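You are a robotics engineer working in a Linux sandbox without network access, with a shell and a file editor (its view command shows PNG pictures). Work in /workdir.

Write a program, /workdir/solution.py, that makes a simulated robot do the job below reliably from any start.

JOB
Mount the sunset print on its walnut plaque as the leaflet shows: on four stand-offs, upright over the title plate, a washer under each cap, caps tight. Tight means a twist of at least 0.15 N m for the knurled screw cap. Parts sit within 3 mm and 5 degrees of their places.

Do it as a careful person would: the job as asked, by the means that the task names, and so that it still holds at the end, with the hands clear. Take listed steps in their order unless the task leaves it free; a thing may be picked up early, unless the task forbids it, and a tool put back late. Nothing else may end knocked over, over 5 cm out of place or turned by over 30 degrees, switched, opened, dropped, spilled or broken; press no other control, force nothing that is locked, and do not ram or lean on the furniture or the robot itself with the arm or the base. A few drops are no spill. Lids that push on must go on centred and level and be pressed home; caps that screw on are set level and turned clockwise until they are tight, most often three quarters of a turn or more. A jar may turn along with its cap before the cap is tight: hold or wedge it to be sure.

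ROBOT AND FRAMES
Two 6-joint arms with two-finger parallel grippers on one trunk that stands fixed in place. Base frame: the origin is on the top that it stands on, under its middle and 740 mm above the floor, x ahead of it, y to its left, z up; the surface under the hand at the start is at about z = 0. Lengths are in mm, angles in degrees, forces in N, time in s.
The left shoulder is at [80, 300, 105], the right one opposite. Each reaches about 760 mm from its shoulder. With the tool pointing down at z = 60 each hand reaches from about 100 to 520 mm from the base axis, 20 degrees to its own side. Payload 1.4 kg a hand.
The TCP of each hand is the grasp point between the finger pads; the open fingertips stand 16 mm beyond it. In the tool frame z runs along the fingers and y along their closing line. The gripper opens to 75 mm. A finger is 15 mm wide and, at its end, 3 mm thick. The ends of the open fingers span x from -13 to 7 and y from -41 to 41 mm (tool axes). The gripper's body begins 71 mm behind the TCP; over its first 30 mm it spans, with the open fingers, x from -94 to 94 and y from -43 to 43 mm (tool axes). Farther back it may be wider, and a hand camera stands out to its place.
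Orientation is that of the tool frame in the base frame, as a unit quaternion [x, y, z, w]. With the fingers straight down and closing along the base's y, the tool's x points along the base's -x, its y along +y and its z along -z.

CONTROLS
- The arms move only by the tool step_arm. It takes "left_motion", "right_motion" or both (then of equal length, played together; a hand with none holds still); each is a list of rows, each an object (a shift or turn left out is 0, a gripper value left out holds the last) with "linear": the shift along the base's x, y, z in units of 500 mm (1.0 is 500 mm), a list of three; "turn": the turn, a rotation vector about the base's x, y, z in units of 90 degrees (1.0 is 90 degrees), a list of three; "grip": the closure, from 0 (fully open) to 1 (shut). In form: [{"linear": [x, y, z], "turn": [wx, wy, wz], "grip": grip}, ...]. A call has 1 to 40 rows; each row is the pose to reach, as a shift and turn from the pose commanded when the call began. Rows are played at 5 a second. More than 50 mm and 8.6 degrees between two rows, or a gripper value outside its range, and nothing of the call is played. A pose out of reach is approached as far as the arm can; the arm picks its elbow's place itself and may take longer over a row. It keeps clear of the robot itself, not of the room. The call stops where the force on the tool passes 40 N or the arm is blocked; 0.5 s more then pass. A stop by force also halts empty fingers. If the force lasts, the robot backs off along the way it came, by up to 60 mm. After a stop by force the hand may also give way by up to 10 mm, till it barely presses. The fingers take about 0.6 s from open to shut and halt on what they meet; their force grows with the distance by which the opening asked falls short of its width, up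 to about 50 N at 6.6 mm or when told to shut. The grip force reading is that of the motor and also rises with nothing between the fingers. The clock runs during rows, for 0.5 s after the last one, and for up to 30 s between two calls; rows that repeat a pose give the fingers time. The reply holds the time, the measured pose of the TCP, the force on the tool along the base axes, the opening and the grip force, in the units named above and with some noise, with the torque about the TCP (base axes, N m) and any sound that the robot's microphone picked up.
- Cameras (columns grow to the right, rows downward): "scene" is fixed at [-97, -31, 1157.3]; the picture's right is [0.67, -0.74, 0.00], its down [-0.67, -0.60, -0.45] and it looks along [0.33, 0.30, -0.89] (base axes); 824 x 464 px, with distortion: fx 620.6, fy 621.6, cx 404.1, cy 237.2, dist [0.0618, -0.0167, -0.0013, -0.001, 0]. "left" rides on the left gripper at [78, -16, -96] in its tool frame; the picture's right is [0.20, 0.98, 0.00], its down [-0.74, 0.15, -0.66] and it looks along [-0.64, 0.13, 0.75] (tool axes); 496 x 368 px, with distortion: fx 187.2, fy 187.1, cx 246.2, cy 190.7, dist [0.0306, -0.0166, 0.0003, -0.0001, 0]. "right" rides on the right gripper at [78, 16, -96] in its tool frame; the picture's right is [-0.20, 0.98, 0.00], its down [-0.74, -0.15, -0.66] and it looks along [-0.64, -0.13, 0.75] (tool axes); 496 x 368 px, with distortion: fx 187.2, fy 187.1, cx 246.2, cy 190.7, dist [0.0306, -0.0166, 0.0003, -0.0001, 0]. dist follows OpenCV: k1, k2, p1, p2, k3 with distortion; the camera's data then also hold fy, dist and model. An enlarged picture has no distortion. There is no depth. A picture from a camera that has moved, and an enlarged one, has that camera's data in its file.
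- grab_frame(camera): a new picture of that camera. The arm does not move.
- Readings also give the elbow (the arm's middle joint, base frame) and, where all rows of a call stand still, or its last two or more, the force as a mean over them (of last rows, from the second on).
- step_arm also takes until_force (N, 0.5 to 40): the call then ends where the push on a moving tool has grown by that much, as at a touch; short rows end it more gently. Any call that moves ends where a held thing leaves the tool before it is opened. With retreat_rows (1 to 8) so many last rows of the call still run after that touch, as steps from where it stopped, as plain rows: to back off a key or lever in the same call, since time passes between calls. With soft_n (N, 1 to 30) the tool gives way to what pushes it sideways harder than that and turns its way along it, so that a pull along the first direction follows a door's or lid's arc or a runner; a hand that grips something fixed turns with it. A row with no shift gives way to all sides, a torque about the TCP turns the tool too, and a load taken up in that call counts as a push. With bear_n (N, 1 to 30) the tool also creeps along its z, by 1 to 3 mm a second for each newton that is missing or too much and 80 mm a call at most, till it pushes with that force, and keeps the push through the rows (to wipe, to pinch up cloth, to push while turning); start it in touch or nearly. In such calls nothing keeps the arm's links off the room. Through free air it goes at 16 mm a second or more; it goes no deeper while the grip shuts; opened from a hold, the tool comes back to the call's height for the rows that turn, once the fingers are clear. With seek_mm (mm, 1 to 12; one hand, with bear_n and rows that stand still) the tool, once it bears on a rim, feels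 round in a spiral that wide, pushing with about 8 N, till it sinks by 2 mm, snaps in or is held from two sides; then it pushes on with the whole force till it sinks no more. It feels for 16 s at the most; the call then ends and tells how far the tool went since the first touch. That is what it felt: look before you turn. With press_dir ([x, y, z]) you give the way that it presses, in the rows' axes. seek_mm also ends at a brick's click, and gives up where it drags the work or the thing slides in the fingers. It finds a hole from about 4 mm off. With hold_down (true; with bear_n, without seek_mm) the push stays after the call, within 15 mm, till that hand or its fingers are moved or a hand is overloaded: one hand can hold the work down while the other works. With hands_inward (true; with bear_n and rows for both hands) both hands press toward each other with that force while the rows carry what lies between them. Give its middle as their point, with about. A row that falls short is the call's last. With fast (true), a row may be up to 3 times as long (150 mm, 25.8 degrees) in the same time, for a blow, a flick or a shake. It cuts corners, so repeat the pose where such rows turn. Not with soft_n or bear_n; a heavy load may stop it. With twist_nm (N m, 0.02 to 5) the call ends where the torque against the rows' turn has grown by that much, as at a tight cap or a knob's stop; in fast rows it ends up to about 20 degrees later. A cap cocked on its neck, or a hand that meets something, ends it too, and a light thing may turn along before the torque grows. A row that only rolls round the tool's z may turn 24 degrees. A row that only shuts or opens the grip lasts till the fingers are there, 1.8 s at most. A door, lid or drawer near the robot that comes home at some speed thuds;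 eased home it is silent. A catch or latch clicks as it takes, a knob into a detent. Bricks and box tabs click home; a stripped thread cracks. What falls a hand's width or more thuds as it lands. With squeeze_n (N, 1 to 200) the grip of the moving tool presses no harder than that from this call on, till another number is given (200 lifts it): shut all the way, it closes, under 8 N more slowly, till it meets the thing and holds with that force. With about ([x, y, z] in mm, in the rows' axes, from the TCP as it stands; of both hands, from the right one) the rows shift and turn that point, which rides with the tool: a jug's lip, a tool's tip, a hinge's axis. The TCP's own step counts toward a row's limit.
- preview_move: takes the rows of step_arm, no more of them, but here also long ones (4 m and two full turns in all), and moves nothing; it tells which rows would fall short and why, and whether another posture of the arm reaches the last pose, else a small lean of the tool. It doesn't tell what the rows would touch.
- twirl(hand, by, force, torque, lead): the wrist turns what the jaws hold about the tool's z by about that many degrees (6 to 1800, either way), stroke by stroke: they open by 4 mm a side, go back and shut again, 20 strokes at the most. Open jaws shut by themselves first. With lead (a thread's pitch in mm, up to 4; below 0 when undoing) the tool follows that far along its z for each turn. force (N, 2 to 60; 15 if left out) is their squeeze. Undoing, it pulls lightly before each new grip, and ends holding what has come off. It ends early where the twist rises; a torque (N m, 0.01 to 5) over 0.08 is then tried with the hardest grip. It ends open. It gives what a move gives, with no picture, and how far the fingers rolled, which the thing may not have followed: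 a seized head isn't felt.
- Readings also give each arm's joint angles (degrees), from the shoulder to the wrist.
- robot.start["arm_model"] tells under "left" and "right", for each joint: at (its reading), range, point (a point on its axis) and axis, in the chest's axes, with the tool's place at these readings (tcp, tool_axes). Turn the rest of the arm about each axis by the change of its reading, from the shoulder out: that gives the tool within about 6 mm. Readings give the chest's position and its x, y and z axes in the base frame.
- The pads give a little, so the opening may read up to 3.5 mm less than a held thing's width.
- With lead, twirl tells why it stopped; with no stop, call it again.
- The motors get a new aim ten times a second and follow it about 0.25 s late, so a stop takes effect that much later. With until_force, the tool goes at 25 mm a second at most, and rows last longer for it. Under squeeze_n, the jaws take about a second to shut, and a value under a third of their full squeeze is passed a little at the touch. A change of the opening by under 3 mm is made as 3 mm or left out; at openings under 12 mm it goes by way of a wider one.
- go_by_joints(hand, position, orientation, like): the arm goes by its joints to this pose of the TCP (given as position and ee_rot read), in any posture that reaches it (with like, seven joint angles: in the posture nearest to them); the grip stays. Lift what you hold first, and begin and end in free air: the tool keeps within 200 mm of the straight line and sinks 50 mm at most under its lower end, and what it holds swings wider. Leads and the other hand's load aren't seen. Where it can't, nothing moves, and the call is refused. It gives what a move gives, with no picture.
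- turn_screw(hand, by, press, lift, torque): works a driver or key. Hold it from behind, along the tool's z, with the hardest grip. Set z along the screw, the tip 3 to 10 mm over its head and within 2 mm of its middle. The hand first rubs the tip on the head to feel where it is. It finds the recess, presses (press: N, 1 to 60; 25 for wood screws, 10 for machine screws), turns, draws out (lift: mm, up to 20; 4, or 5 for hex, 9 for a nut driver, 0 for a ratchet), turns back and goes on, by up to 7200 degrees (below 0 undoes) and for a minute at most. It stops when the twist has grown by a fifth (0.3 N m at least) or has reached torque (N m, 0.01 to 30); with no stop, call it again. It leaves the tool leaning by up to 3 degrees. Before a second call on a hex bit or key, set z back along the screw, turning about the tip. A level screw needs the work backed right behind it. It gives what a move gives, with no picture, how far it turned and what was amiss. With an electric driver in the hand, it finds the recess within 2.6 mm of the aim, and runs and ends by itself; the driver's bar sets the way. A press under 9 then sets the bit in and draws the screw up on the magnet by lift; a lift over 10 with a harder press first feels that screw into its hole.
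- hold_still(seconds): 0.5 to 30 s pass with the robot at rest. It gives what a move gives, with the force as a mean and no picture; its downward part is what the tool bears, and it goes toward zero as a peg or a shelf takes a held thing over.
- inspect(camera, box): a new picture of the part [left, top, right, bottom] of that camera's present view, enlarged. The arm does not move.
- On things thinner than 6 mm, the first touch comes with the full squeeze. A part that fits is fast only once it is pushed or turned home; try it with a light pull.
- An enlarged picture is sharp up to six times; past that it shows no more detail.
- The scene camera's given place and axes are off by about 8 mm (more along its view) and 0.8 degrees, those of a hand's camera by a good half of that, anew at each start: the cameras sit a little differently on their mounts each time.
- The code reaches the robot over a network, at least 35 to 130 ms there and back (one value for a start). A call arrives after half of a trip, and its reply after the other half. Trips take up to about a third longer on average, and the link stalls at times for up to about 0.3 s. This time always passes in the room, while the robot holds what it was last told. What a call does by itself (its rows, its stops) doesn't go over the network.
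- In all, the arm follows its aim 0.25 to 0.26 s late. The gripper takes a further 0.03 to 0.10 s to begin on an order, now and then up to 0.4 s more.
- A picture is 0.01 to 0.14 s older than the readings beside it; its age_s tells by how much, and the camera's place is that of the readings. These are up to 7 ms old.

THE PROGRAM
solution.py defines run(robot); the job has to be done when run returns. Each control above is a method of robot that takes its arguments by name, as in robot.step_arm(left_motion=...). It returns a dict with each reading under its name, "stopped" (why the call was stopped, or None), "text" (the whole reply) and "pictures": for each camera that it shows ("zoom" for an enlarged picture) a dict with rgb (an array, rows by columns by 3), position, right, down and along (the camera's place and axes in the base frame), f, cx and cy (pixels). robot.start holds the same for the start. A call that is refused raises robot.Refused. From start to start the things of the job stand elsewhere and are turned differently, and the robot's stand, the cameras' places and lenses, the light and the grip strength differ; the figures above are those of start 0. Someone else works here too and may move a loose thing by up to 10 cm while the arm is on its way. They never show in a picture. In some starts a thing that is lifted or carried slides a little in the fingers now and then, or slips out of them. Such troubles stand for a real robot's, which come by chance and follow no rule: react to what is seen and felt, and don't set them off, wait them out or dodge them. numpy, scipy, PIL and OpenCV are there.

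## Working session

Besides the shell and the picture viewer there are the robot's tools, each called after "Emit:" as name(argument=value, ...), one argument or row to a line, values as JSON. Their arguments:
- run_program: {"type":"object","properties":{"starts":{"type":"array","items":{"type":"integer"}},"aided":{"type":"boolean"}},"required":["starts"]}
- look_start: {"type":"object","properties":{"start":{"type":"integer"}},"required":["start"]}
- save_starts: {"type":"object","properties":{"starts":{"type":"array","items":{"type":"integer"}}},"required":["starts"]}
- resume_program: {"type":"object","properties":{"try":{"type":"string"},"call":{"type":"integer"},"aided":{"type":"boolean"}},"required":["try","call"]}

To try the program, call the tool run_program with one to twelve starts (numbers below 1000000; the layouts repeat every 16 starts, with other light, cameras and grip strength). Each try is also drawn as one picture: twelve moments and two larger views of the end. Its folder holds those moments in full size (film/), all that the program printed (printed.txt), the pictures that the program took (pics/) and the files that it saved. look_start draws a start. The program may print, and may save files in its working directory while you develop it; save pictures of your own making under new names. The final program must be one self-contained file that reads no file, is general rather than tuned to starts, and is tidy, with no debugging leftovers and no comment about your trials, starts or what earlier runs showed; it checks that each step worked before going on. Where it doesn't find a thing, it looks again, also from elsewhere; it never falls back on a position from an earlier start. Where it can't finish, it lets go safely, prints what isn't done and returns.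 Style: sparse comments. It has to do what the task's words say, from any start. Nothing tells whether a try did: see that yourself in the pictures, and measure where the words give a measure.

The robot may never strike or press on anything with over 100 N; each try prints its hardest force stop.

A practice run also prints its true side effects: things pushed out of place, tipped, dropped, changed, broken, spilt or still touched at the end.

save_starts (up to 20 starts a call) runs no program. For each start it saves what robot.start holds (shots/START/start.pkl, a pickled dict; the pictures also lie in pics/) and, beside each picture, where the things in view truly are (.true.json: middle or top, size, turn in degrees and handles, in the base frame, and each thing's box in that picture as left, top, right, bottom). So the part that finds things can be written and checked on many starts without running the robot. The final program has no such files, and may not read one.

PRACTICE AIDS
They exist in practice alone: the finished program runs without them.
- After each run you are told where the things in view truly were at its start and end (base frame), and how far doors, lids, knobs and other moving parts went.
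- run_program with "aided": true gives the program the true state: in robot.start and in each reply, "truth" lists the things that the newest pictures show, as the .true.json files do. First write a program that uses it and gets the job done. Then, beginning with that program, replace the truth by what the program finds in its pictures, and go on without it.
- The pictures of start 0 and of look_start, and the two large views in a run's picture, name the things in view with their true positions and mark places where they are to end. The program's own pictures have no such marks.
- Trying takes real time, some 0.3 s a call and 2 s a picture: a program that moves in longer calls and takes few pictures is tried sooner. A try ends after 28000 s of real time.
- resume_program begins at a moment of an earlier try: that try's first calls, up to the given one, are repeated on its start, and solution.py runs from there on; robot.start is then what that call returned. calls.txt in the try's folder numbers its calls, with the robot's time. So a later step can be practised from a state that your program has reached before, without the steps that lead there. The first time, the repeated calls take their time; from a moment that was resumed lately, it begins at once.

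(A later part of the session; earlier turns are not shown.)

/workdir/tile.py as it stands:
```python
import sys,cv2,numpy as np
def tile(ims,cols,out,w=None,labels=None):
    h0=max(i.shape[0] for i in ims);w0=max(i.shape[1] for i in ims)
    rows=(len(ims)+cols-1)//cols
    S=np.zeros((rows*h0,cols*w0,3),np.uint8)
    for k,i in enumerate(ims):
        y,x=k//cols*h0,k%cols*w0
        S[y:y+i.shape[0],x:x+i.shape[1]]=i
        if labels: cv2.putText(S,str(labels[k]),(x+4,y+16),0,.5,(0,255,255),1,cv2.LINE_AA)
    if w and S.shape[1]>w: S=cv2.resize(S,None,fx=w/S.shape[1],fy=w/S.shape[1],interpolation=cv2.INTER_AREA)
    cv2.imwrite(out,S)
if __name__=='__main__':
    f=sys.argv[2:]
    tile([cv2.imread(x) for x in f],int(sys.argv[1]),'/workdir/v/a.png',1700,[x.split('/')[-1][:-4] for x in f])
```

Emit:
run_program(
  starts=[108,109,110,111,112,113,114,115,116,117,118,119],
)

```text
start 108: the program ran to its end; ended at 1302 s after 816 calls; force stops 0; side effects: none; picture: runs/030_start108/film.png
truly, at the start (base frame, mm): walnut plaque middle [277.0, 417.0, 25.0], turned -90.0 degrees; sunset metal print middle [227.0, 706.0, 41.0], turned -60.0 degrees; stand-off barrel middle [413.0, 264.0, 10.0], turned -103.0 degrees; nylon washer middle [244.0, 182.0, 19.0], turned -174.0 degrees; stand-off barrel middle [322.0, 70.0, 18.0], turned -1.0 degrees; nylon washer middle [250.0, 131.0, 19.0], turned -174.0 degrees; stand-off barrel middle [165.0, 186.0, 10.0], turned 107.0 degrees; nylon washer middle [255.0, 79.0, 19.0], turned -174.0 degrees; stand-off barrel middle [432.0, 362.0, 10.0], turned 135.0 degrees; nylon washer middle [261.0, 27.0, 19.0], turned -174.0 degrees; knurled screw cap middle [519.0, 53.0, 6.0], turned 151.0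 degrees; knurled screw cap middle [333.0, 114.0, 14.0], turned -85.0 degrees; knurled screw cap middle [457.0, 171.0, 6.0], turned 58.0 degrees; knurled screw cap middle [371.0, 23.0, 14.0], turned -108.0 degrees; window frame middle [463.0, -210.0, 14.0], turned -92.0 degrees; transfer card middle [291.0, -205.0, 14.0], turned -87.0 degrees
truly, at the end (base frame, mm): walnut plaque middle [276.0, 415.0, 25.0], turned -91.0 degrees; sunset metal print middle [285.0, 415.0, 40.0], turned -91.0 degrees; stand-off barrel middle [334.0, 500.0, 29.0], turned -83.0 degrees; nylon washer middle [235.0, 330.0, 42.0], turned 66.0 degrees; stand-off barrel middle [331.0, 328.0, 29.0], turned -160.0 degrees; stand-off barrel middle [235.0, 329.0, 29.0], turned -37.0 degrees; nylon washer middle [333.0, 499.0, 42.0], turned 110.0 degrees; knurled screw cap middle [332.0, 328.0, 49.0], turned 160.0 degrees; knurled screw cap middle [238.0, 501.0, 49.0], turned -177.0 degrees; knurled screw cap middle [236.0, 329.0, 49.0], turned -135.0 degrees; knurled screw cap middle [334.0, 500.0, 49.0], turned 152.0 degrees; print rest middle [226.0, 706.0, 20.0], turned -63.0 degrees; register board middle [298.0, -480.0, 15.0], turned -90.0 degrees; small photo panel middle [283.0, -672.0, 18.0], turned -88.0 degrees; small photo panel middle [283.0, -760.0, 18.0], turned -93.0 degrees; panel rest middle [283.0, -760.0, 9.0], turned -90.0 degrees

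start 109: the program ran to its end; ended at 1509 s after 912 calls; force stops 0; side effects: none; picture: runs/030_start109/film.png
truly, at the start (base frame, mm): walnut plaque middle [319.0, 104.0, 25.0], turned -87.0 degrees; sunset metal print middle [340.0, 356.0, 41.0], turned -97.0 degrees; stand-off barrel middle [493.0, 18.0, 10.0], turned -90.0 degrees; nylon washer middle [265.0, -112.0, 19.0], turned -180.0 degrees; stand-off barrel middle [452.0, 90.0, 10.0], turned -118.0 degrees; nylon washer middle [265.0, -164.0, 19.0], turned -180.0 degrees; stand-off barrel middle [455.0, -68.0, 10.0], turned 161.0 degrees; nylon washer middle [265.0, -216.0, 19.0], turned -180.0 degrees; stand-off barrel middle [80.0, -120.0, 10.0], turned -173.0 degrees; nylon washer middle [265.0, -268.0, 19.0], turned -180.0 degrees; knurled screw cap middle [366.0, -203.0, 14.0], turned 12.0 degrees; knurled screw cap middle [156.0, 130.0, 6.0], turned 43.0 degrees; knurled screw cap middle [460.0, -135.0, 6.0], turned -139.0 degrees; knurled screw cap middle [323.0, -326.0, 6.0], turned 83.0 degrees; hardware board middle [323.0, -190.0, 10.0], turned -90.0 degrees; window frame middle [463.0, -510.0, 14.0], turned -92.0 degrees
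truly, at the end (base frame, mm): walnut plaque middle [319.0, 105.0, 25.0], turned -87.0 degrees; sunset metal print middle [327.0, 105.0, 40.0], turned -88.0 degrees; nylon washer middle [372.0, 193.0, 42.0], turned -96.0 degrees; nylon washer middle [276.0, 189.0, 42.0], turned 22.0 degrees; knurled screw cap middle [275.0, 189.0, 49.0], turned 142.0 degrees; knurled screw cap middle [371.0, 193.0, 49.0], turned 51.0 degrees; knurled screw cap middle [379.0, 21.0, 49.0], turned -97.0 degrees; knurled screw cap middle [283.0, 17.0, 49.0], turned -131.0 degrees; transfer card middle [291.0, -505.0, 14.0], turned -87.0 degrees; register board middle [298.0, -780.0, 15.0], turned -90.0 degrees; print rest middle [340.0, 356.0, 20.0], turned -100.0 degrees

start 110: the program ran to its end; ended at 1397 s after 823 calls; force stops 0; side effects: none; picture: runs/030_start110/film.png
truly, at the start (base frame, mm): walnut plaque middle [303.0, 537.0, 25.0], turned -172.0 degrees; sunset metal print middle [280.0, 812.0, 41.0], turned -73.0 degrees; stand-off barrel middle [410.0, 381.0, 10.0], turned 150.0 degrees; nylon washer middle [206.0, 336.0, 19.0], turned 179.0 degrees; stand-off barrel middle [248.0, 233.0, 18.0], turned 158.0 degrees; nylon washer middle [205.0, 284.0, 19.0], turned 179.0 degrees; stand-off barrel middle [413.0, 251.0, 10.0], turned 117.0 degrees; stand-off barrel middle [72.0, 103.0, 10.0], turned -164.0 degrees; knurled screw cap middle [413.0, 169.0, 6.0], turned -74.0 degrees; knurled screw cap middle [305.0, 93.0, 6.0], turned 105.0 degrees; knurled screw cap middle [343.0, 387.0, 6.0], turned 87.0 degrees; hardware board middle [262.0, 257.0, 10.0], turned -91.0 degrees; leaflet middle [587.0, -330.0, 133.0], turned -90.0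 degrees; register board middle [248.0, -330.0, 15.0], turned -90.0 degrees; leaflet middle [578.0, 462.0, 133.0], turned -89.0 degrees; window frame middle [413.0, -60.0, 14.0], turned -92.0 degrees
truly, at the end (base frame, mm): walnut plaque middle [302.0, 534.0, 25.0], turned -172.0 degrees; sunset metal print middle [304.0, 524.0, 40.0], turned -172.0 degrees; nylon washer middle [395.0, 489.0, 42.0], turned 11.0 degrees; stand-off barrel middle [395.0, 489.0, 29.0], turned -111.0 degrees; nylon washer middle [225.0, 466.0, 42.0], turned 143.0 degrees; stand-off barrel middle [382.0, 585.0, 29.0], turned -37.0 degrees; nylon washer middle [381.0, 584.0, 42.0], turned -35.0 degrees; knurled screw cap middle [395.0, 490.0, 49.0], turned -52.0 degrees; knurled screw cap middle [225.0, 466.0, 49.0], turned 9.0 degrees; knurled screw cap middle [211.0, 561.0, 49.0], turned 16.0 degrees; knurled screw cap middle [382.0, 585.0, 49.0], turned 18.0 degrees; small photo panel middle [233.0, -522.0, 18.0], turned -88.0 degrees; small photo panel middle [233.0, -610.0, 18.0], turned -93.0 degrees; panel rest middle [233.0, -610.0, 9.0], turned -90.0 degrees; small photo panel middle [233.0, -698.0, 18.0], turned -89.0 degrees; register board middle [248.0, -330.0, 15.0], turned -90.0 degrees

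start 111: the program ran to its end; ended at 987 s after 571 calls; force stops 0; side effects: none; picture: runs/030_start111/film.png
truly, at the start (base frame, mm): walnut plaque middle [293.0, 110.0, 25.0], turned -80.0 degrees; sunset metal print middle [245.0, 374.0, 41.0], turned -83.0 degrees; stand-off barrel middle [157.0, -189.0, 10.0], turned 10.0 degrees; nylon washer middle [270.0, -109.0, 19.0], turned -180.0 degrees; stand-off barrel middle [402.0, -257.0, 18.0], turned 71.0 degrees; nylon washer middle [270.0, -161.0, 19.0], turned -180.0 degrees; stand-off barrel middle [450.0, -72.0, 10.0], turned -29.0 degrees; nylon washer middle [270.0, -213.0, 19.0], turned -180.0 degrees; stand-off barrel middle [442.0, -26.0, 10.0], turned -40.0 degrees; nylon washer middle [270.0, -265.0, 19.0], turned -180.0 degrees; knurled screw cap middle [459.0, -132.0, 6.0], turned -14.0 degrees; knurled screw cap middle [474.0, -234.0, 6.0], turned -124.0 degrees; knurled screw cap middle [246.0, -354.0, 6.0], turned -64.0 degrees; knurled screw cap middle [199.0, -192.0, 6.0], turned 104.0 degrees; hardware board middle [328.0, -187.0, 10.0], turned -90.0 degrees; window frame middle [463.0, -510.0, 14.0], turned -92.0 degrees
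truly, at the end (base frame, mm): walnut plaque middle [298.0, 125.0, 25.0], turned -79.0 degrees; sunset metal print middle [245.0, 374.0, 41.0], turned -83.0 degrees; stand-off barrel middle [337.0, 220.0, 30.0], turned -101.0 degrees; nylon washer middle [270.0, -109.0, 19.0], turned -180.0 degrees; stand-off barrel middle [243.0, 202.0, 30.0], turned -15.0 degrees; nylon washer middle [270.0, -161.0, 19.0], turned -180.0 degrees; stand-off barrel middle [276.0, 33.0, 30.0], turned 29.0 degrees; nylon washer middle [270.0, -213.0, 19.0], turned -180.0 degrees; stand-off barrel middle [369.0, 51.0, 30.0], turned -8.0 degrees; nylon washer middle [270.0, -265.0, 19.0], turned -180.0 degrees; knurled screw cap middle [459.0, -132.0, 6.0], turned -14.0 degrees; knurled screw cap middle [474.0, -234.0, 6.0], turned -124.0 degrees; knurled screw cap middle [246.0, -354.0, 6.0], turned -64.0 degrees; knurled screw cap middle [199.0, -192.0, 6.0], turned 104.0 degrees; transfer card middle [291.0, -505.0, 14.0], turned -87.0 degrees; register board middle [298.0, -780.0, 15.0], turned -90.0 degrees
Not done: the print, the washers, the caps (the hand is held back).

start 112: the program ran to its end; ended at 1148 s after 645 calls; force stops 0; side effects: none; picture: runs/030_start112/film.png
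truly, at the start (base frame, mm): walnut plaque middle [299.0, 420.0, 25.0], turned -91.0 degrees; sunset metal print middle [376.0, 707.0, 41.0], turned -85.0 degrees; stand-off barrel middle [337.0, 209.0, 18.0], turned 7.0 degrees; nylon washer middle [266.0, 227.0, 19.0], turned -169.0 degrees; stand-off barrel middle [471.0, 286.0, 10.0], turned 172.0 degrees; nylon washer middle [277.0, 176.0, 19.0], turned -169.0 degrees; stand-off barrel middle [153.0, 254.0, 10.0], turned -2.0 degrees; nylon washer middle [287.0, 125.0, 19.0], turned -169.0 degrees; stand-off barrel middle [400.0, 12.0, 10.0], turned 48.0 degrees; nylon washer middle [297.0, 74.0, 19.0], turned -169.0 degrees; knurled screw cap middle [164.0, 497.0, 6.0], turned 69.0 degrees; knurled screw cap middle [444.0, 546.0, 6.0], turned -31.0 degrees; knurled screw cap middle [158.0, 77.0, 6.0], turned -35.0 degrees; knurled screw cap middle [490.0, 138.0, 6.0], turned 176.0 degrees; hardware board middle [338.0, 162.0, 10.0], turned -79.0 degrees; window frame middle [463.0, -160.0, 14.0], turned -92.0 degrees
truly, at the end (base frame, mm): walnut plaque middle [299.0, 419.0, 25.0], turned -91.0 degrees; sunset metal print middle [307.0, 419.0, 40.0], turned -91.0 degrees; stand-off barrel middle [355.0, 333.0, 29.0], turned 127.0 degrees; nylon washer middle [354.0, 332.0, 42.0], turned 48.0 degrees; stand-off barrel middle [357.0, 504.0, 29.0], turned -66.0 degrees; nylon washer middle [258.0, 333.0, 42.0], turned -39.0 degrees; nylon washer middle [356.0, 504.0, 42.0], turned 129.0 degrees; knurled screw cap middle [354.0, 332.0, 49.0], turned -77.0 degrees; knurled screw cap middle [356.0, 504.0, 49.0], turned -127.0 degrees; knurled screw cap middle [258.0, 333.0, 49.0], turned 11.0 degrees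; small photo panel middle [283.0, -622.0, 18.0], turned -88.0 degrees; register board middle [298.0, -430.0, 15.0], turned -90.0 degrees; small photo panel middle [283.0, -710.0, 18.0], turned -93.0 degrees; panel rest middle [283.0, -710.0, 9.0], turned -90.0 degrees; small photo panel middle [283.0, -798.0, 18.0], turned -89.0 degrees; print rest middle [376.0, 707.0, 20.0], turned -88.0 degrees

start 113: the program ran to its end; ended at 833 s after 446 calls; force stops 0; side effects: none; picture: runs/030_start113/film.png
truly, at the start (base frame, mm): walnut plaque middle [270.0, 391.0, 25.0], turned -67.0 degrees; sunset metal print middle [385.0, 696.0, 41.0], turned -103.0 degrees; stand-off barrel middle [182.0, 163.0, 10.0], turned 97.0 degrees; nylon washer middle [265.0, 188.0, 19.0], turned -180.0 degrees; stand-off barrel middle [425.0, 186.0, 10.0], turned -90.0 degrees; nylon washer middle [265.0, 136.0, 19.0], turned -180.0 degrees; stand-off barrel middle [351.0, 99.0, 18.0], turned 166.0 degrees; nylon washer middle [265.0, 84.0, 19.0], turned -180.0 degrees; stand-off barrel middle [536.0, 185.0, 10.0], turned -151.0 degrees; nylon washer middle [265.0, 32.0, 19.0], turned -180.0 degrees; knurled screw cap middle [456.0, 332.0, 6.0], turned 3.0 degrees; knurled screw cap middle [197.0, -2.0, 6.0], turned 130.0 degrees; knurled screw cap middle [441.0, 79.0, 6.0], turned -69.0 degrees; knurled screw cap middle [370.0, 23.0, 14.0], turned -89.0 degrees; window frame middle [463.0, -210.0, 14.0], turned -92.0 degrees; transfer card middle [291.0, -205.0, 14.0], turned -87.0 degrees
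truly, at the end (base frame, mm): walnut plaque middle [270.0, 391.0, 25.0], turned -67.0 degrees; sunset metal print middle [277.0, 395.0, 40.0], turned -67.0 degrees; stand-off barrel middle [200.0, 455.0, 30.0], turned -10.0 degrees; nylon washer middle [272.0, 183.0, 19.0], turned -178.0 degrees; nylon washer middle [273.0, 132.0, 19.0], turned -180.0 degrees; nylon washer middle [267.0, 297.0, 42.0], turned -56.0 degrees; nylon washer middle [200.0, 455.0, 42.0], turned -145.0 degrees; knurled screw cap middle [456.0, 332.0, 6.0], turned 3.0 degrees; knurled screw cap middle [197.0, -2.0, 6.0], turned 130.0 degrees; knurled screw cap middle [441.0, 79.0, 6.0], turned -69.0 degrees; knurled screw cap middle [376.0, 18.0, 14.0], turned -89.0 degrees; small photo panel middle [283.0, -672.0, 18.0], turned -88.0 degrees; register board middle [298.0, -480.0, 15.0], turned -90.0 degrees; small photo panel middle [283.0, -760.0, 18.0], turned -93.0 degrees; panel rest middle [283.0, -760.0, 9.0], turned -90.0 degrees; print rest middle [385.0, 696.0, 20.0], turned -106.0 degrees
Not done: the washers, the caps (no washer can be seen and reached).

start 114: the program ran to its end; ended at 1706 s after 934 calls; force stops 0; side effects: none; picture: runs/030_start114/film.png
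truly, at the start (base frame, mm): walnut plaque middle [314.0, 90.0, 25.0], turned -90.0 degrees; sunset metal print middle [243.0, 412.0, 41.0], turned -51.0 degrees; stand-off barrel middle [464.0, -34.0, 10.0], turned -166.0 degrees; nylon washer middle [265.0, -112.0, 19.0], turned -180.0 degrees; stand-off barrel middle [308.0, -306.0, 10.0], turned -16.0 degrees; nylon washer middle [265.0, -164.0, 19.0], turned -180.0 degrees; stand-off barrel middle [447.0, 137.0, 10.0], turned -49.0 degrees; nylon washer middle [265.0, -216.0, 19.0], turned -180.0 degrees; stand-off barrel middle [499.0, -323.0, 10.0], turned 83.0 degrees; nylon washer middle [265.0, -268.0, 19.0], turned -180.0 degrees; knurled screw cap middle [147.0, 39.0, 6.0], turned 38.0 degrees; knurled screw cap middle [537.0, -163.0, 6.0], turned -40.0 degrees; knurled screw cap middle [311.0, -178.0, 14.0], turned 153.0 degrees; knurled screw cap middle [149.0, -120.0, 6.0], turned -164.0 degrees; hardware board middle [323.0, -190.0, 10.0], turned -90.0 degrees; window frame middle [463.0, -510.0, 14.0], turned -92.0 degrees
truly, at the end (base frame, mm): walnut plaque middle [313.0, 89.0, 25.0], turned -90.0 degrees; sunset metal print middle [320.0, 89.0, 40.0], turned -90.0 degrees; stand-off barrel middle [370.0, 175.0, 30.0], turned -128.0 degrees; nylon washer middle [362.0, 164.0, 42.0], turned -98.0 degrees; stand-off barrel middle [369.0, 3.0, 30.0], turned 52.0 degrees; nylon washer middle [392.0, 2.0, 30.0], turned -25.0 degrees; stand-off barrel middle [273.0, 175.0, 29.0], turned -110.0 degrees; nylon washer middle [273.0, 175.0, 42.0], turned -107.0 degrees; knurled screw cap middle [273.0, 3.0, 49.0], turned 32.0 degrees; knurled screw cap middle [153.0, -54.0, 6.0], turned 49.0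 degrees; knurled screw cap middle [310.0, -178.0, 14.0], turned 153.0 degrees; knurled screw cap middle [273.0, 175.0, 49.0], turned 97.0 degrees; print rest middle [243.0, 412.0, 20.0], turned -54.0 degrees; transfer card middle [291.0, -505.0, 14.0], turned -87.0 degrees; register board middle [298.0, -780.0, 15.0], turned -90.0 degrees; window frame middle [463.0, -510.0, 14.0], turned -92.0 degrees
Not done: the caps (no washer can be seen and reached).

start 115: the program ran to its end; ended at 1284 s after 744 calls; force stops 0; side effects: none; picture: runs/030_start115/film.png
truly, at the start (base frame, mm): walnut plaque middle [188.0, 568.0, 25.0], turned -7.0 degrees; sunset metal print middle [212.0, 795.0, 41.0], turned -89.0 degrees; stand-off barrel middle [318.0, 310.0, 18.0], turned -57.0 degrees; nylon washer middle [253.0, 400.0, 19.0], turned -179.0 degrees; stand-off barrel middle [352.0, 587.0, 10.0], turned -111.0 degrees; stand-off barrel middle [409.0, 171.0, 10.0], turned -129.0 degrees; stand-off barrel middle [150.0, 414.0, 10.0], turned -82.0 degrees; nylon washer middle [255.0, 244.0, 19.0], turned -179.0 degrees; knurled screw cap middle [407.0, 221.0, 10.0], turned 76.0 degrees; knurled screw cap middle [325.0, 228.0, 14.0], turned -118.0 degrees; knurled screw cap middle [297.0, 171.0, 6.0], turned -65.0 degrees; knurled screw cap middle [167.0, 267.0, 6.0], turned -64.0 degrees; hardware board middle [312.0, 323.0, 10.0], turned -89.0 degrees; leaflet middle [587.0, -330.0, 133.0], turned -90.0 degrees; register board middle [248.0, -330.0, 15.0], turned -90.0 degrees; window frame middle [413.0, -60.0, 14.0], turned -92.0 degrees
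truly, at the end (base frame, mm): walnut plaque middle [187.0, 568.0, 25.0], turned -7.0 degrees; sunset metal print middle [189.0, 576.0, 40.0], turned -7.0 degrees; stand-off barrel middle [280.0, 615.0, 29.0], turned -114.0 degrees; nylon washer middle [109.0, 634.0, 42.0], turned 165.0 degrees; nylon washer middle [268.0, 519.0, 42.0], turned -56.0 degrees; stand-off barrel middle [268.0, 519.0, 29.0], turned 62.0 degrees; nylon washer middle [279.0, 614.0, 42.0], turned -135.0 degrees; knurled screw cap middle [97.0, 540.0, 49.0], turned 92.0 degrees; knurled screw cap middle [280.0, 614.0, 49.0], turned -42.0 degrees; knurled screw cap middle [109.0, 635.0, 49.0], turned -151.0 degrees; knurled screw cap middle [268.0, 519.0, 49.0], turned 35.0 degrees; small photo panel middle [233.0, -522.0, 18.0], turned -88.0 degrees; small photo panel middle [233.0, -610.0, 18.0], turned -93.0 degrees; panel rest middle [233.0, -610.0, 9.0], turned -90.0 degrees; small photo panel middle [233.0, -698.0, 18.0], turned -89.0 degrees; print rest middle [212.0, 795.0, 20.0], turned -92.0 degrees

start 116: the program ran to its end; ended at 1350 s after 885 calls; force stops 0; side effects: none; picture: runs/030_start116/film.png
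truly, at the start (base frame, mm): walnut plaque middle [222.0, 14.0, 25.0], turned -100.0 degrees; sunset metal print middle [252.0, 292.0, 41.0], turned -63.0 degrees; stand-off barrel middle [454.0, -143.0, 10.0], turned -46.0 degrees; nylon washer middle [265.0, -212.0, 19.0], turned -180.0 degrees; stand-off barrel middle [198.0, -181.0, 10.0], turned 153.0 degrees; nylon washer middle [265.0, -264.0, 19.0], turned -180.0 degrees; stand-off barrel middle [448.0, -327.0, 10.0], turned -127.0 degrees; nylon washer middle [265.0, -316.0, 19.0], turned -180.0 degrees; nylon washer middle [265.0, -368.0, 19.0], turned -180.0 degrees; knurled screw cap middle [424.0, -80.0, 6.0], turned -139.0 degrees; knurled screw cap middle [340.0, -403.0, 10.0], turned -135.0 degrees; knurled screw cap middle [486.0, -102.0, 6.0], turned 89.0 degrees; knurled screw cap middle [544.0, -375.0, 6.0], turned -48.0 degrees; hardware board middle [323.0, -290.0, 10.0], turned -90.0 degrees; leaflet middle [621.0, -24.0, 133.0], turned -87.0 degrees; window frame middle [463.0, -610.0, 14.0], turned -92.0 degrees
truly, at the end (base frame, mm): walnut plaque middle [221.0, 11.0, 25.0], turned -101.0 degrees; sunset metal print middle [229.0, 9.0, 40.0], turned -100.0 degrees; nylon washer middle [198.0, 103.0, 42.0], turned 156.0 degrees; nylon washer middle [293.0, 85.0, 42.0], turned 0.0 degrees; knurled screw cap middle [261.0, -84.0, 49.0], turned -4.0 degrees; knurled screw cap middle [293.0, 85.0, 49.0], turned -59.0 degrees; knurled screw cap middle [166.0, -66.0, 49.0], turned -49.0 degrees; knurled screw cap middle [198.0, 103.0, 49.0], turned -168.0 degrees; print rest middle [252.0, 292.0, 20.0], turned -66.0 degrees; transfer card middle [291.0, -605.0, 14.0], turned -87.0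 degrees; hardware board middle [324.0, -290.0, 10.0], turned -90.0 degrees; register board middle [298.0, -880.0, 15.0], turned -90.0 degrees; window frame middle [463.0, -610.0, 14.0], turned -92.0 degrees

start 117: the program ran to its end; ended at 1132 s after 686 calls; force stops 0; side effects: none; picture: runs/030_start117/film.png
truly, at the start (base frame, mm): walnut plaque middle [314.0, 430.0, 25.0], turned 10.0 degrees; sunset metal print middle [383.0, 711.0, 41.0], turned -59.0 degrees; stand-off barrel middle [163.0, 257.0, 10.0], turned -54.0 degrees; nylon washer middle [261.0, 235.0, 19.0], turned 178.0 degrees; stand-off barrel middle [460.0, 224.0, 10.0], turned -119.0 degrees; nylon washer middle [259.0, 183.0, 19.0], turned 178.0 degrees; stand-off barrel middle [338.0, 230.0, 18.0], turned -88.0 degrees; nylon washer middle [257.0, 131.0, 19.0], turned 178.0 degrees; stand-off barrel middle [383.0, 9.0, 10.0], turned -125.0 degrees; nylon washer middle [256.0, 79.0, 19.0], turned 178.0 degrees; knurled screw cap middle [459.0, 139.0, 6.0], turned -180.0 degrees; knurled screw cap middle [179.0, 178.0, 6.0], turned 98.0 degrees; knurled screw cap middle [152.0, 51.0, 6.0], turned -61.0 degrees; knurled screw cap middle [325.0, 6.0, 6.0], turned 14.0 degrees; window frame middle [463.0, -210.0, 14.0], turned -92.0 degrees; transfer card middle [291.0, -205.0, 14.0], turned -87.0 degrees
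truly, at the end (base frame, mm): walnut plaque middle [315.0, 430.0, 25.0], turned 10.0 degrees; sunset metal print middle [313.0, 439.0, 40.0], turned 10.0 degrees; nylon washer middle [220.0, 471.0, 42.0], turned -117.0 degrees; nylon washer middle [237.0, 376.0, 42.0], turned -43.0 degrees; nylon washer middle [406.0, 406.0, 42.0], turned -152.0 degrees; nylon washer middle [390.0, 500.0, 42.0], turned 86.0 degrees; knurled screw cap middle [220.0, 471.0, 49.0], turned -109.0 degrees; knurled screw cap middle [237.0, 377.0, 49.0], turned 116.0 degrees; knurled screw cap middle [390.0, 501.0, 49.0], turned -159.0 degrees; knurled screw cap middle [406.0, 406.0, 49.0], turned 58.0 degrees; register board middle [298.0, -480.0, 15.0], turned -90.0 degrees; small photo panel middle [283.0, -672.0, 18.0], turned -88.0 degrees; small photo panel middle [283.0, -760.0, 18.0], turned -93.0 degrees; panel rest middle [283.0, -760.0, 9.0], turned -90.0 degrees; print rest middle [383.0, 711.0, 20.0], turned -62.0 degrees; small photo panel middle [283.0, -848.0, 18.0], turned -89.0 degrees

start 118: the program ran to its end; ended at 1238 s after 750 calls; force stops 0; side effects: none; picture: runs/030_start118/film.png
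truly, at the start (base frame, mm): walnut plaque middle [312.0, 536.0, 25.0], turned -106.0 degrees; sunset metal print middle [325.0, 828.0, 41.0], turned -48.0 degrees; stand-off barrel middle [88.0, 535.0, 10.0], turned -92.0 degrees; nylon washer middle [215.0, 338.0, 19.0], turned -180.0 degrees; stand-off barrel middle [399.0, 116.0, 10.0], turned -66.0 degrees; nylon washer middle [215.0, 286.0, 19.0], turned -180.0 degrees; stand-off barrel middle [261.0, 355.0, 18.0], turned -119.0 degrees; nylon washer middle [215.0, 234.0, 19.0], turned -180.0 degrees; stand-off barrel middle [319.0, 265.0, 18.0], turned -156.0 degrees; nylon washer middle [215.0, 182.0, 19.0], turned -180.0 degrees; knurled screw cap middle [144.0, 316.0, 6.0], turned -111.0 degrees; knurled screw cap middle [270.0, 125.0, 6.0], turned -154.0 degrees; knurled screw cap middle [467.0, 218.0, 6.0], turned 7.0 degrees; knurled screw cap middle [323.0, 327.0, 14.0], turned 36.0 degrees; hardware board middle [273.0, 260.0, 10.0], turned -90.0 degrees; leaflet middle [587.0, -330.0, 133.0], turned -90.0 degrees
truly, at the end (base frame, mm): walnut plaque middle [314.0, 489.0, 25.0], turned -102.0 degrees; sunset metal print middle [321.0, 489.0, 40.0], turned -102.0 degrees; stand-off barrel middle [351.0, 394.0, 29.0], turned -26.0 degrees; nylon washer middle [351.0, 394.0, 42.0], turned 164.0 degrees; stand-off barrel middle [386.0, 562.0, 29.0], turned 132.0 degrees; nylon washer middle [258.0, 413.0, 42.0], turned -4.0 degrees; stand-off barrel middle [258.0, 413.0, 29.0], turned -122.0 degrees; nylon washer middle [385.0, 563.0, 42.0], turned 38.0 degrees; knurled screw cap middle [386.0, 562.0, 49.0], turned 129.0 degrees; knurled screw cap middle [258.0, 413.0, 49.0], turned -112.0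 degrees; knurled screw cap middle [352.0, 394.0, 49.0], turned -171.0 degrees; knurled screw cap middle [292.0, 582.0, 49.0], turned -95.0 degrees; small photo panel middle [233.0, -522.0, 18.0], turned -88.0 degrees; small photo panel middle [233.0, -610.0, 18.0], turned -93.0 degrees; panel rest middle [233.0, -610.0, 9.0], turned -90.0 degrees; small photo panel middle [233.0, -698.0, 18.0], turned -89.0 degrees

start 119: the program ran to its end; ended at 1849 s after 1078 calls; force stops 0; side effects: none; picture: runs/030_start119/film.png
truly, at the start (base frame, mm): walnut plaque middle [288.0, 215.0, 25.0], turned -170.0 degrees; sunset metal print middle [309.0, 486.0, 41.0], turned -58.0 degrees; stand-off barrel middle [314.0, -146.0, 18.0], turned 0.0 degrees; nylon washer middle [166.0, -50.0, 19.0], turned -155.0 degrees; stand-off barrel middle [463.0, 17.0, 10.0], turned 77.0 degrees; nylon washer middle [188.0, -97.0, 19.0], turned -155.0 degrees; stand-off barrel middle [107.0, 154.0, 10.0], turned 12.0 degrees; nylon washer middle [210.0, -144.0, 19.0], turned -155.0 degrees; stand-off barrel middle [358.0, -264.0, 10.0], turned 136.0 degrees; nylon washer middle [231.0, -192.0, 19.0], turned -155.0 degrees; knurled screw cap middle [412.0, -5.0, 6.0], turned -74.0 degrees; knurled screw cap middle [357.0, -176.0, 10.0], turned 136.0 degrees; knurled screw cap middle [213.0, -261.0, 6.0], turned 32.0 degrees; knurled screw cap middle [508.0, -99.0, 6.0], turned 92.0 degrees; window frame middle [463.0, -410.0, 14.0], turned -92.0 degrees; transfer card middle [291.0, -405.0, 14.0], turned -87.0 degrees
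truly, at the end (base frame, mm): walnut plaque middle [285.0, 211.0, 25.0], turned -168.0 degrees; sunset metal print middle [286.0, 203.0, 40.0], turned -169.0 degrees; stand-off barrel middle [213.0, 139.0, 29.0], turned -132.0 degrees; nylon washer middle [213.0, 138.0, 42.0], turned 109.0 degrees; nylon washer middle [193.0, 233.0, 42.0], turned -126.0 degrees; stand-off barrel middle [381.0, 172.0, 29.0], turned 41.0 degrees; nylon washer middle [361.0, 267.0, 42.0], turned 96.0 degrees; nylon washer middle [380.0, 173.0, 42.0], turned -139.0 degrees; knurled screw cap middle [212.0, 139.0, 49.0], turned -100.0 degrees; knurled screw cap middle [381.0, 173.0, 49.0], turned -22.0 degrees; knurled screw cap middle [193.0, 233.0, 49.0], turned -34.0 degrees; knurled screw cap middle [362.0, 267.0, 49.0], turned -90.0 degrees; print rest middle [309.0, 486.0, 20.0], turned -61.0 degrees; transfer card middle [291.0, -405.0, 14.0], turned -87.0 degrees; register board middle [298.0, -680.0, 15.0], turned -90.0 degrees; small photo panel middle [283.0, -872.0, 18.0], turned -88.0 degrees
```

View /workdir/runs/030_start111/film.png

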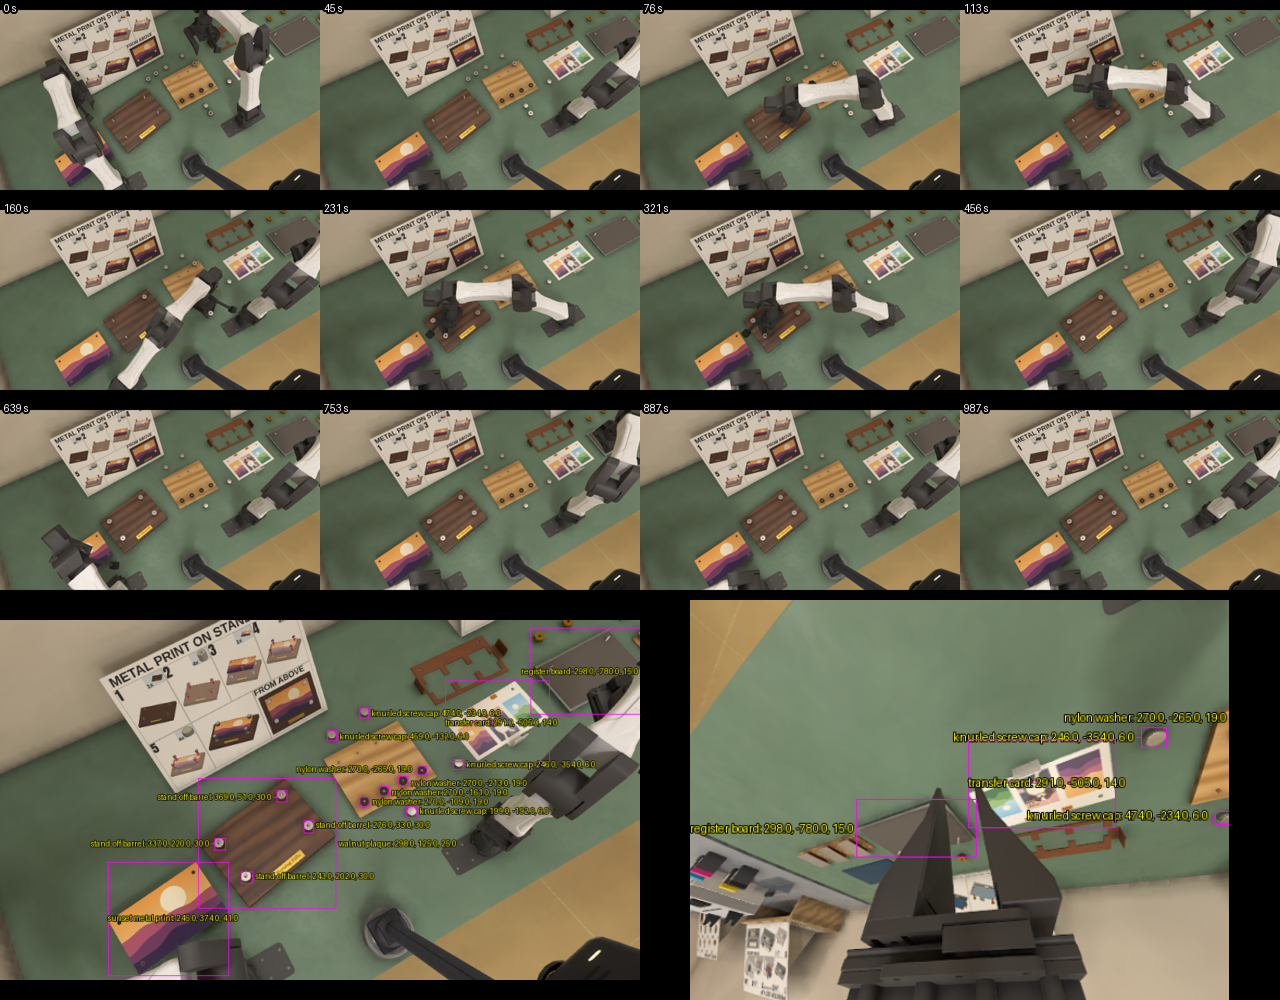

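View /workdir/runs/030_start113/film.png

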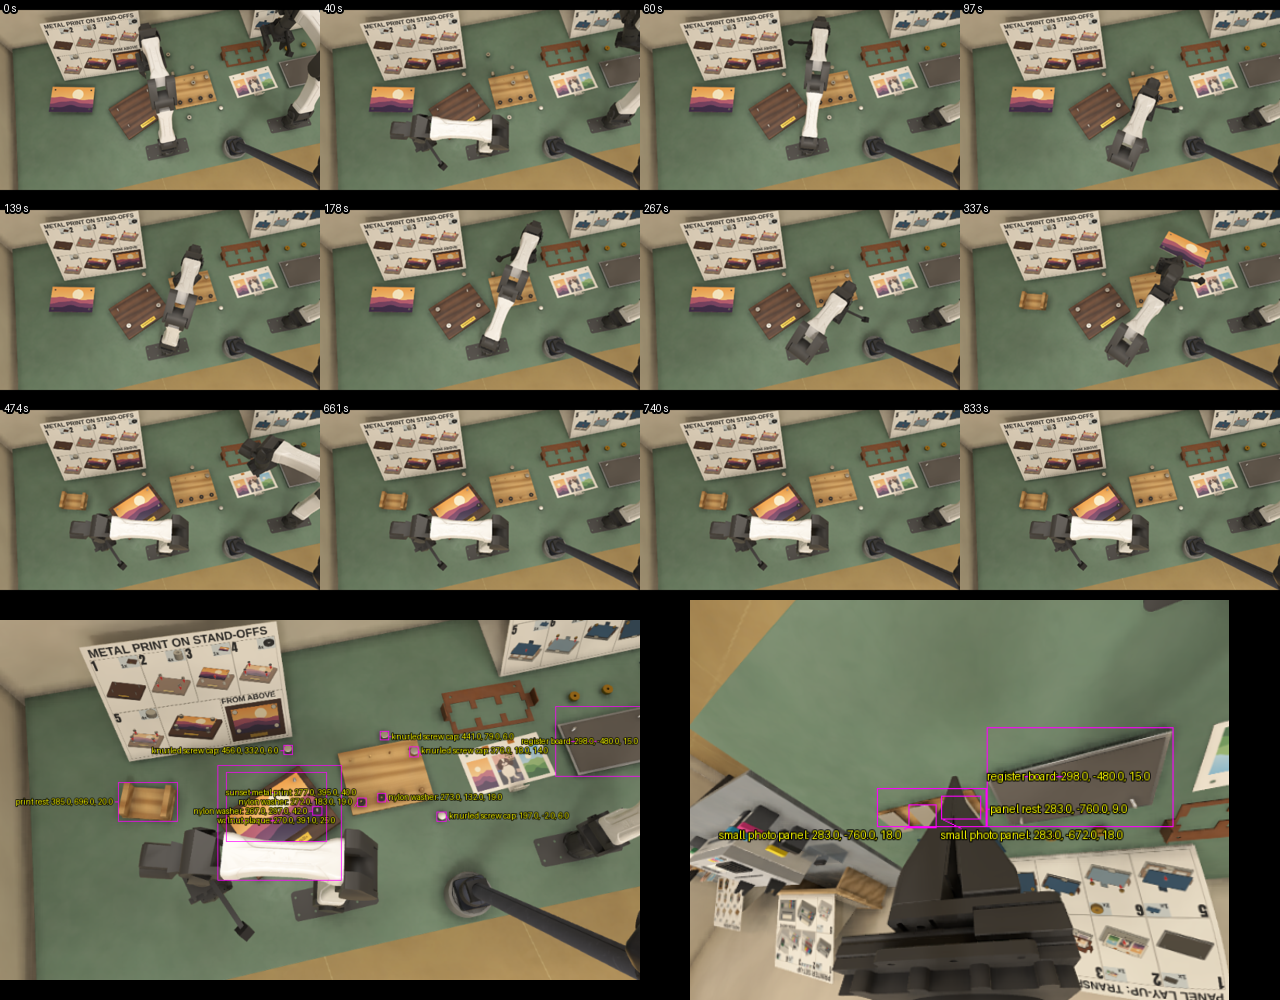

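View /workdir/runs/030_start114/film.png

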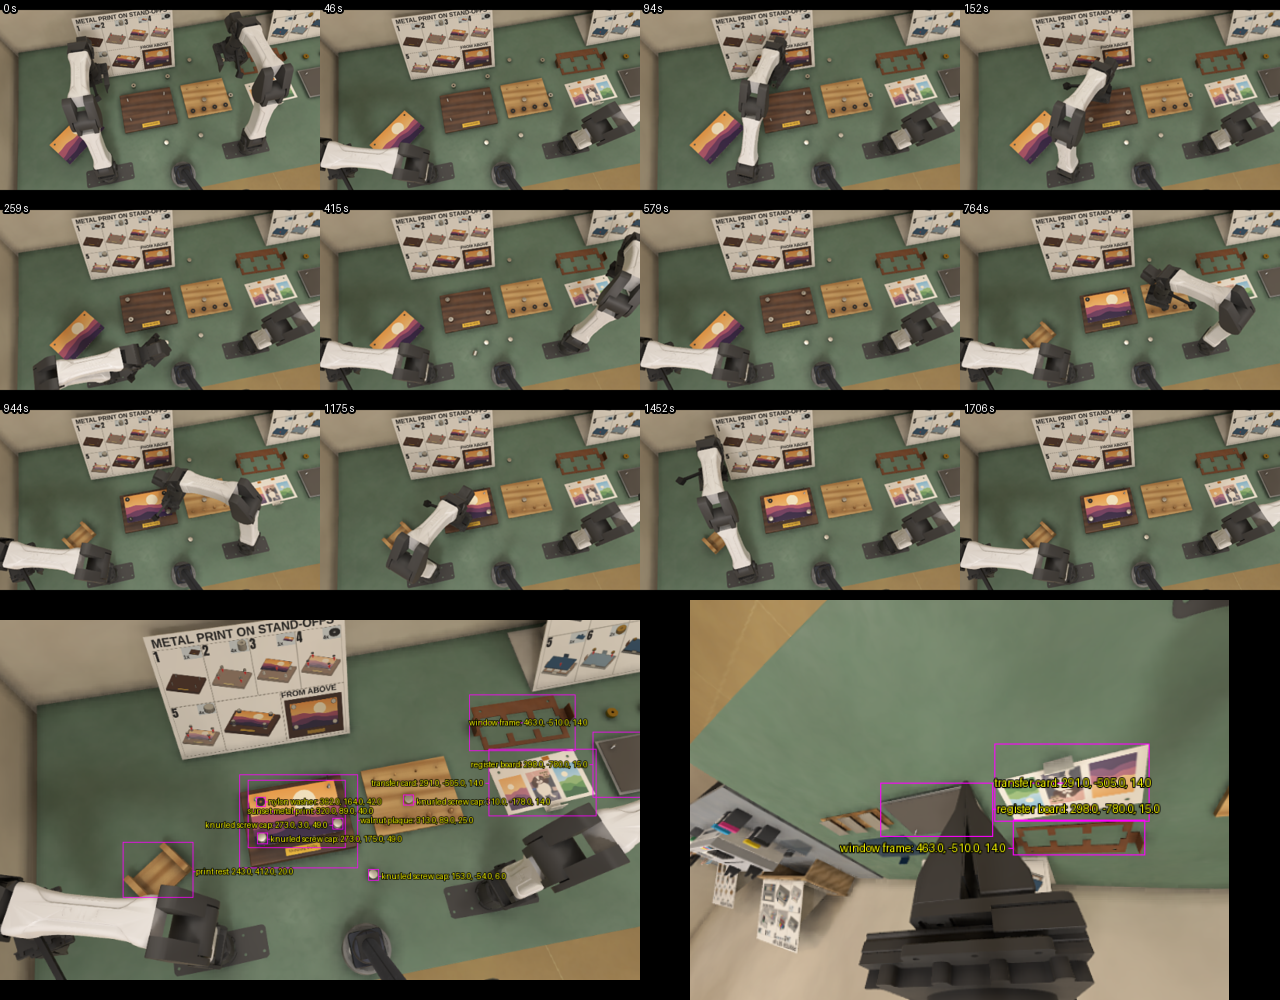

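```bash
cd /workdir; cat replay.py
```

```text
"""python3 -i style: exec(open('replay.py').read()); G=replay(dir) -> globals of solution, G['FR'] = frames at the stop"""
import json,pickle,glob,os,sys,time,traceback,cv2,numpy as np
from tile import tile
np.set_printoptions(precision=2,suppress=True,linewidth=170)
def loadpic(path):
    d=json.load(open(path[:-4]+'.json'));d['rgb']=cv2.imread(path)[:,:,::-1].copy();return d
class End(BaseException): pass
class Replay:
    class Refused(Exception): pass
    def __init__(s,d,upto=None):
        s.L=pickle.load(open(d+'/log.pkl','rb'));s.i=0;s.upto=upto or len(s.L)-1
        s.start=dict(s.L[0]['out']);s.start['pictures']={c:loadpic(f'{d}/pics/000_{c}.png') for c in ('left','right','scene')}
        s.files=[f for f in sorted(glob.glob(d+'/pics/*.png'),key=lambda f:int(os.path.basename(f).split('_')[0])) if '/000_' not in f]
    def __getattr__(s,n):
        def f(**k):
            s.i+=1
            if s.i>s.upto: raise End('end of log')
            e=s.L[s.i]
            if e['name']!=n: raise End(f'call {s.i}: {n} instead of {e["name"]}')
            if e['out'] is None: raise s.Refused('refused')
            o=dict(e['out']);o['pictures']={}
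            if n in('grab_frame','inspect'): o['pictures']={'p':loadpic(s.files.pop(0))}
            return o
        return f
def replay(d,upto=None,src='/workdir/solution.py'):
    d=os.path.abspath(d);G={'__name__':'sol'};exec(compile(open(src).read(),src,'exec'),G);r=Replay(d,upto);FR={}
    os.makedirs('/tmp/rp',exist_ok=True);os.chdir('/tmp/rp')
    try: G['run'](r)
    except (End,Exception) as e:
        if isinstance(e,End): print('--',e)
        else: traceback.print_exc(limit=-3)
        tb=e.__traceback__
        while tb: FR[tb.tb_frame.f_code.co_name]=tb.tb_frame.f_locals;tb=tb.tb_next
    os.chdir('/workdir');G['FR']=FR
    return G
def draw(v,T,model,z=2,im=None,col=(255,255,0)):
    if im is None: im=cv2.resize((v.rgb[:,:,::-1]*(.6+.4*v.open[...,None])).astype(np.uint8),None,fx=z,fy=z,interpolation=cv2.INTER_CUBIC)
    M=np.linalg.inv(v.T)@T;eye=np.linalg.inv(M)[:3,3]
    for e in model(eye,v):
        if not len(e.P):continue
        P,_=e.seen_from(eye);px=v.pix(P@M[:3,:3].T+M[:3,3])
        for p in px[v.clear(px)]: cv2.circle(im,tuple(np.round(((p+.5)*z-.5)*16).astype(int).tolist()),14,col,-1,cv2.LINE_AA,4)
    return im
```

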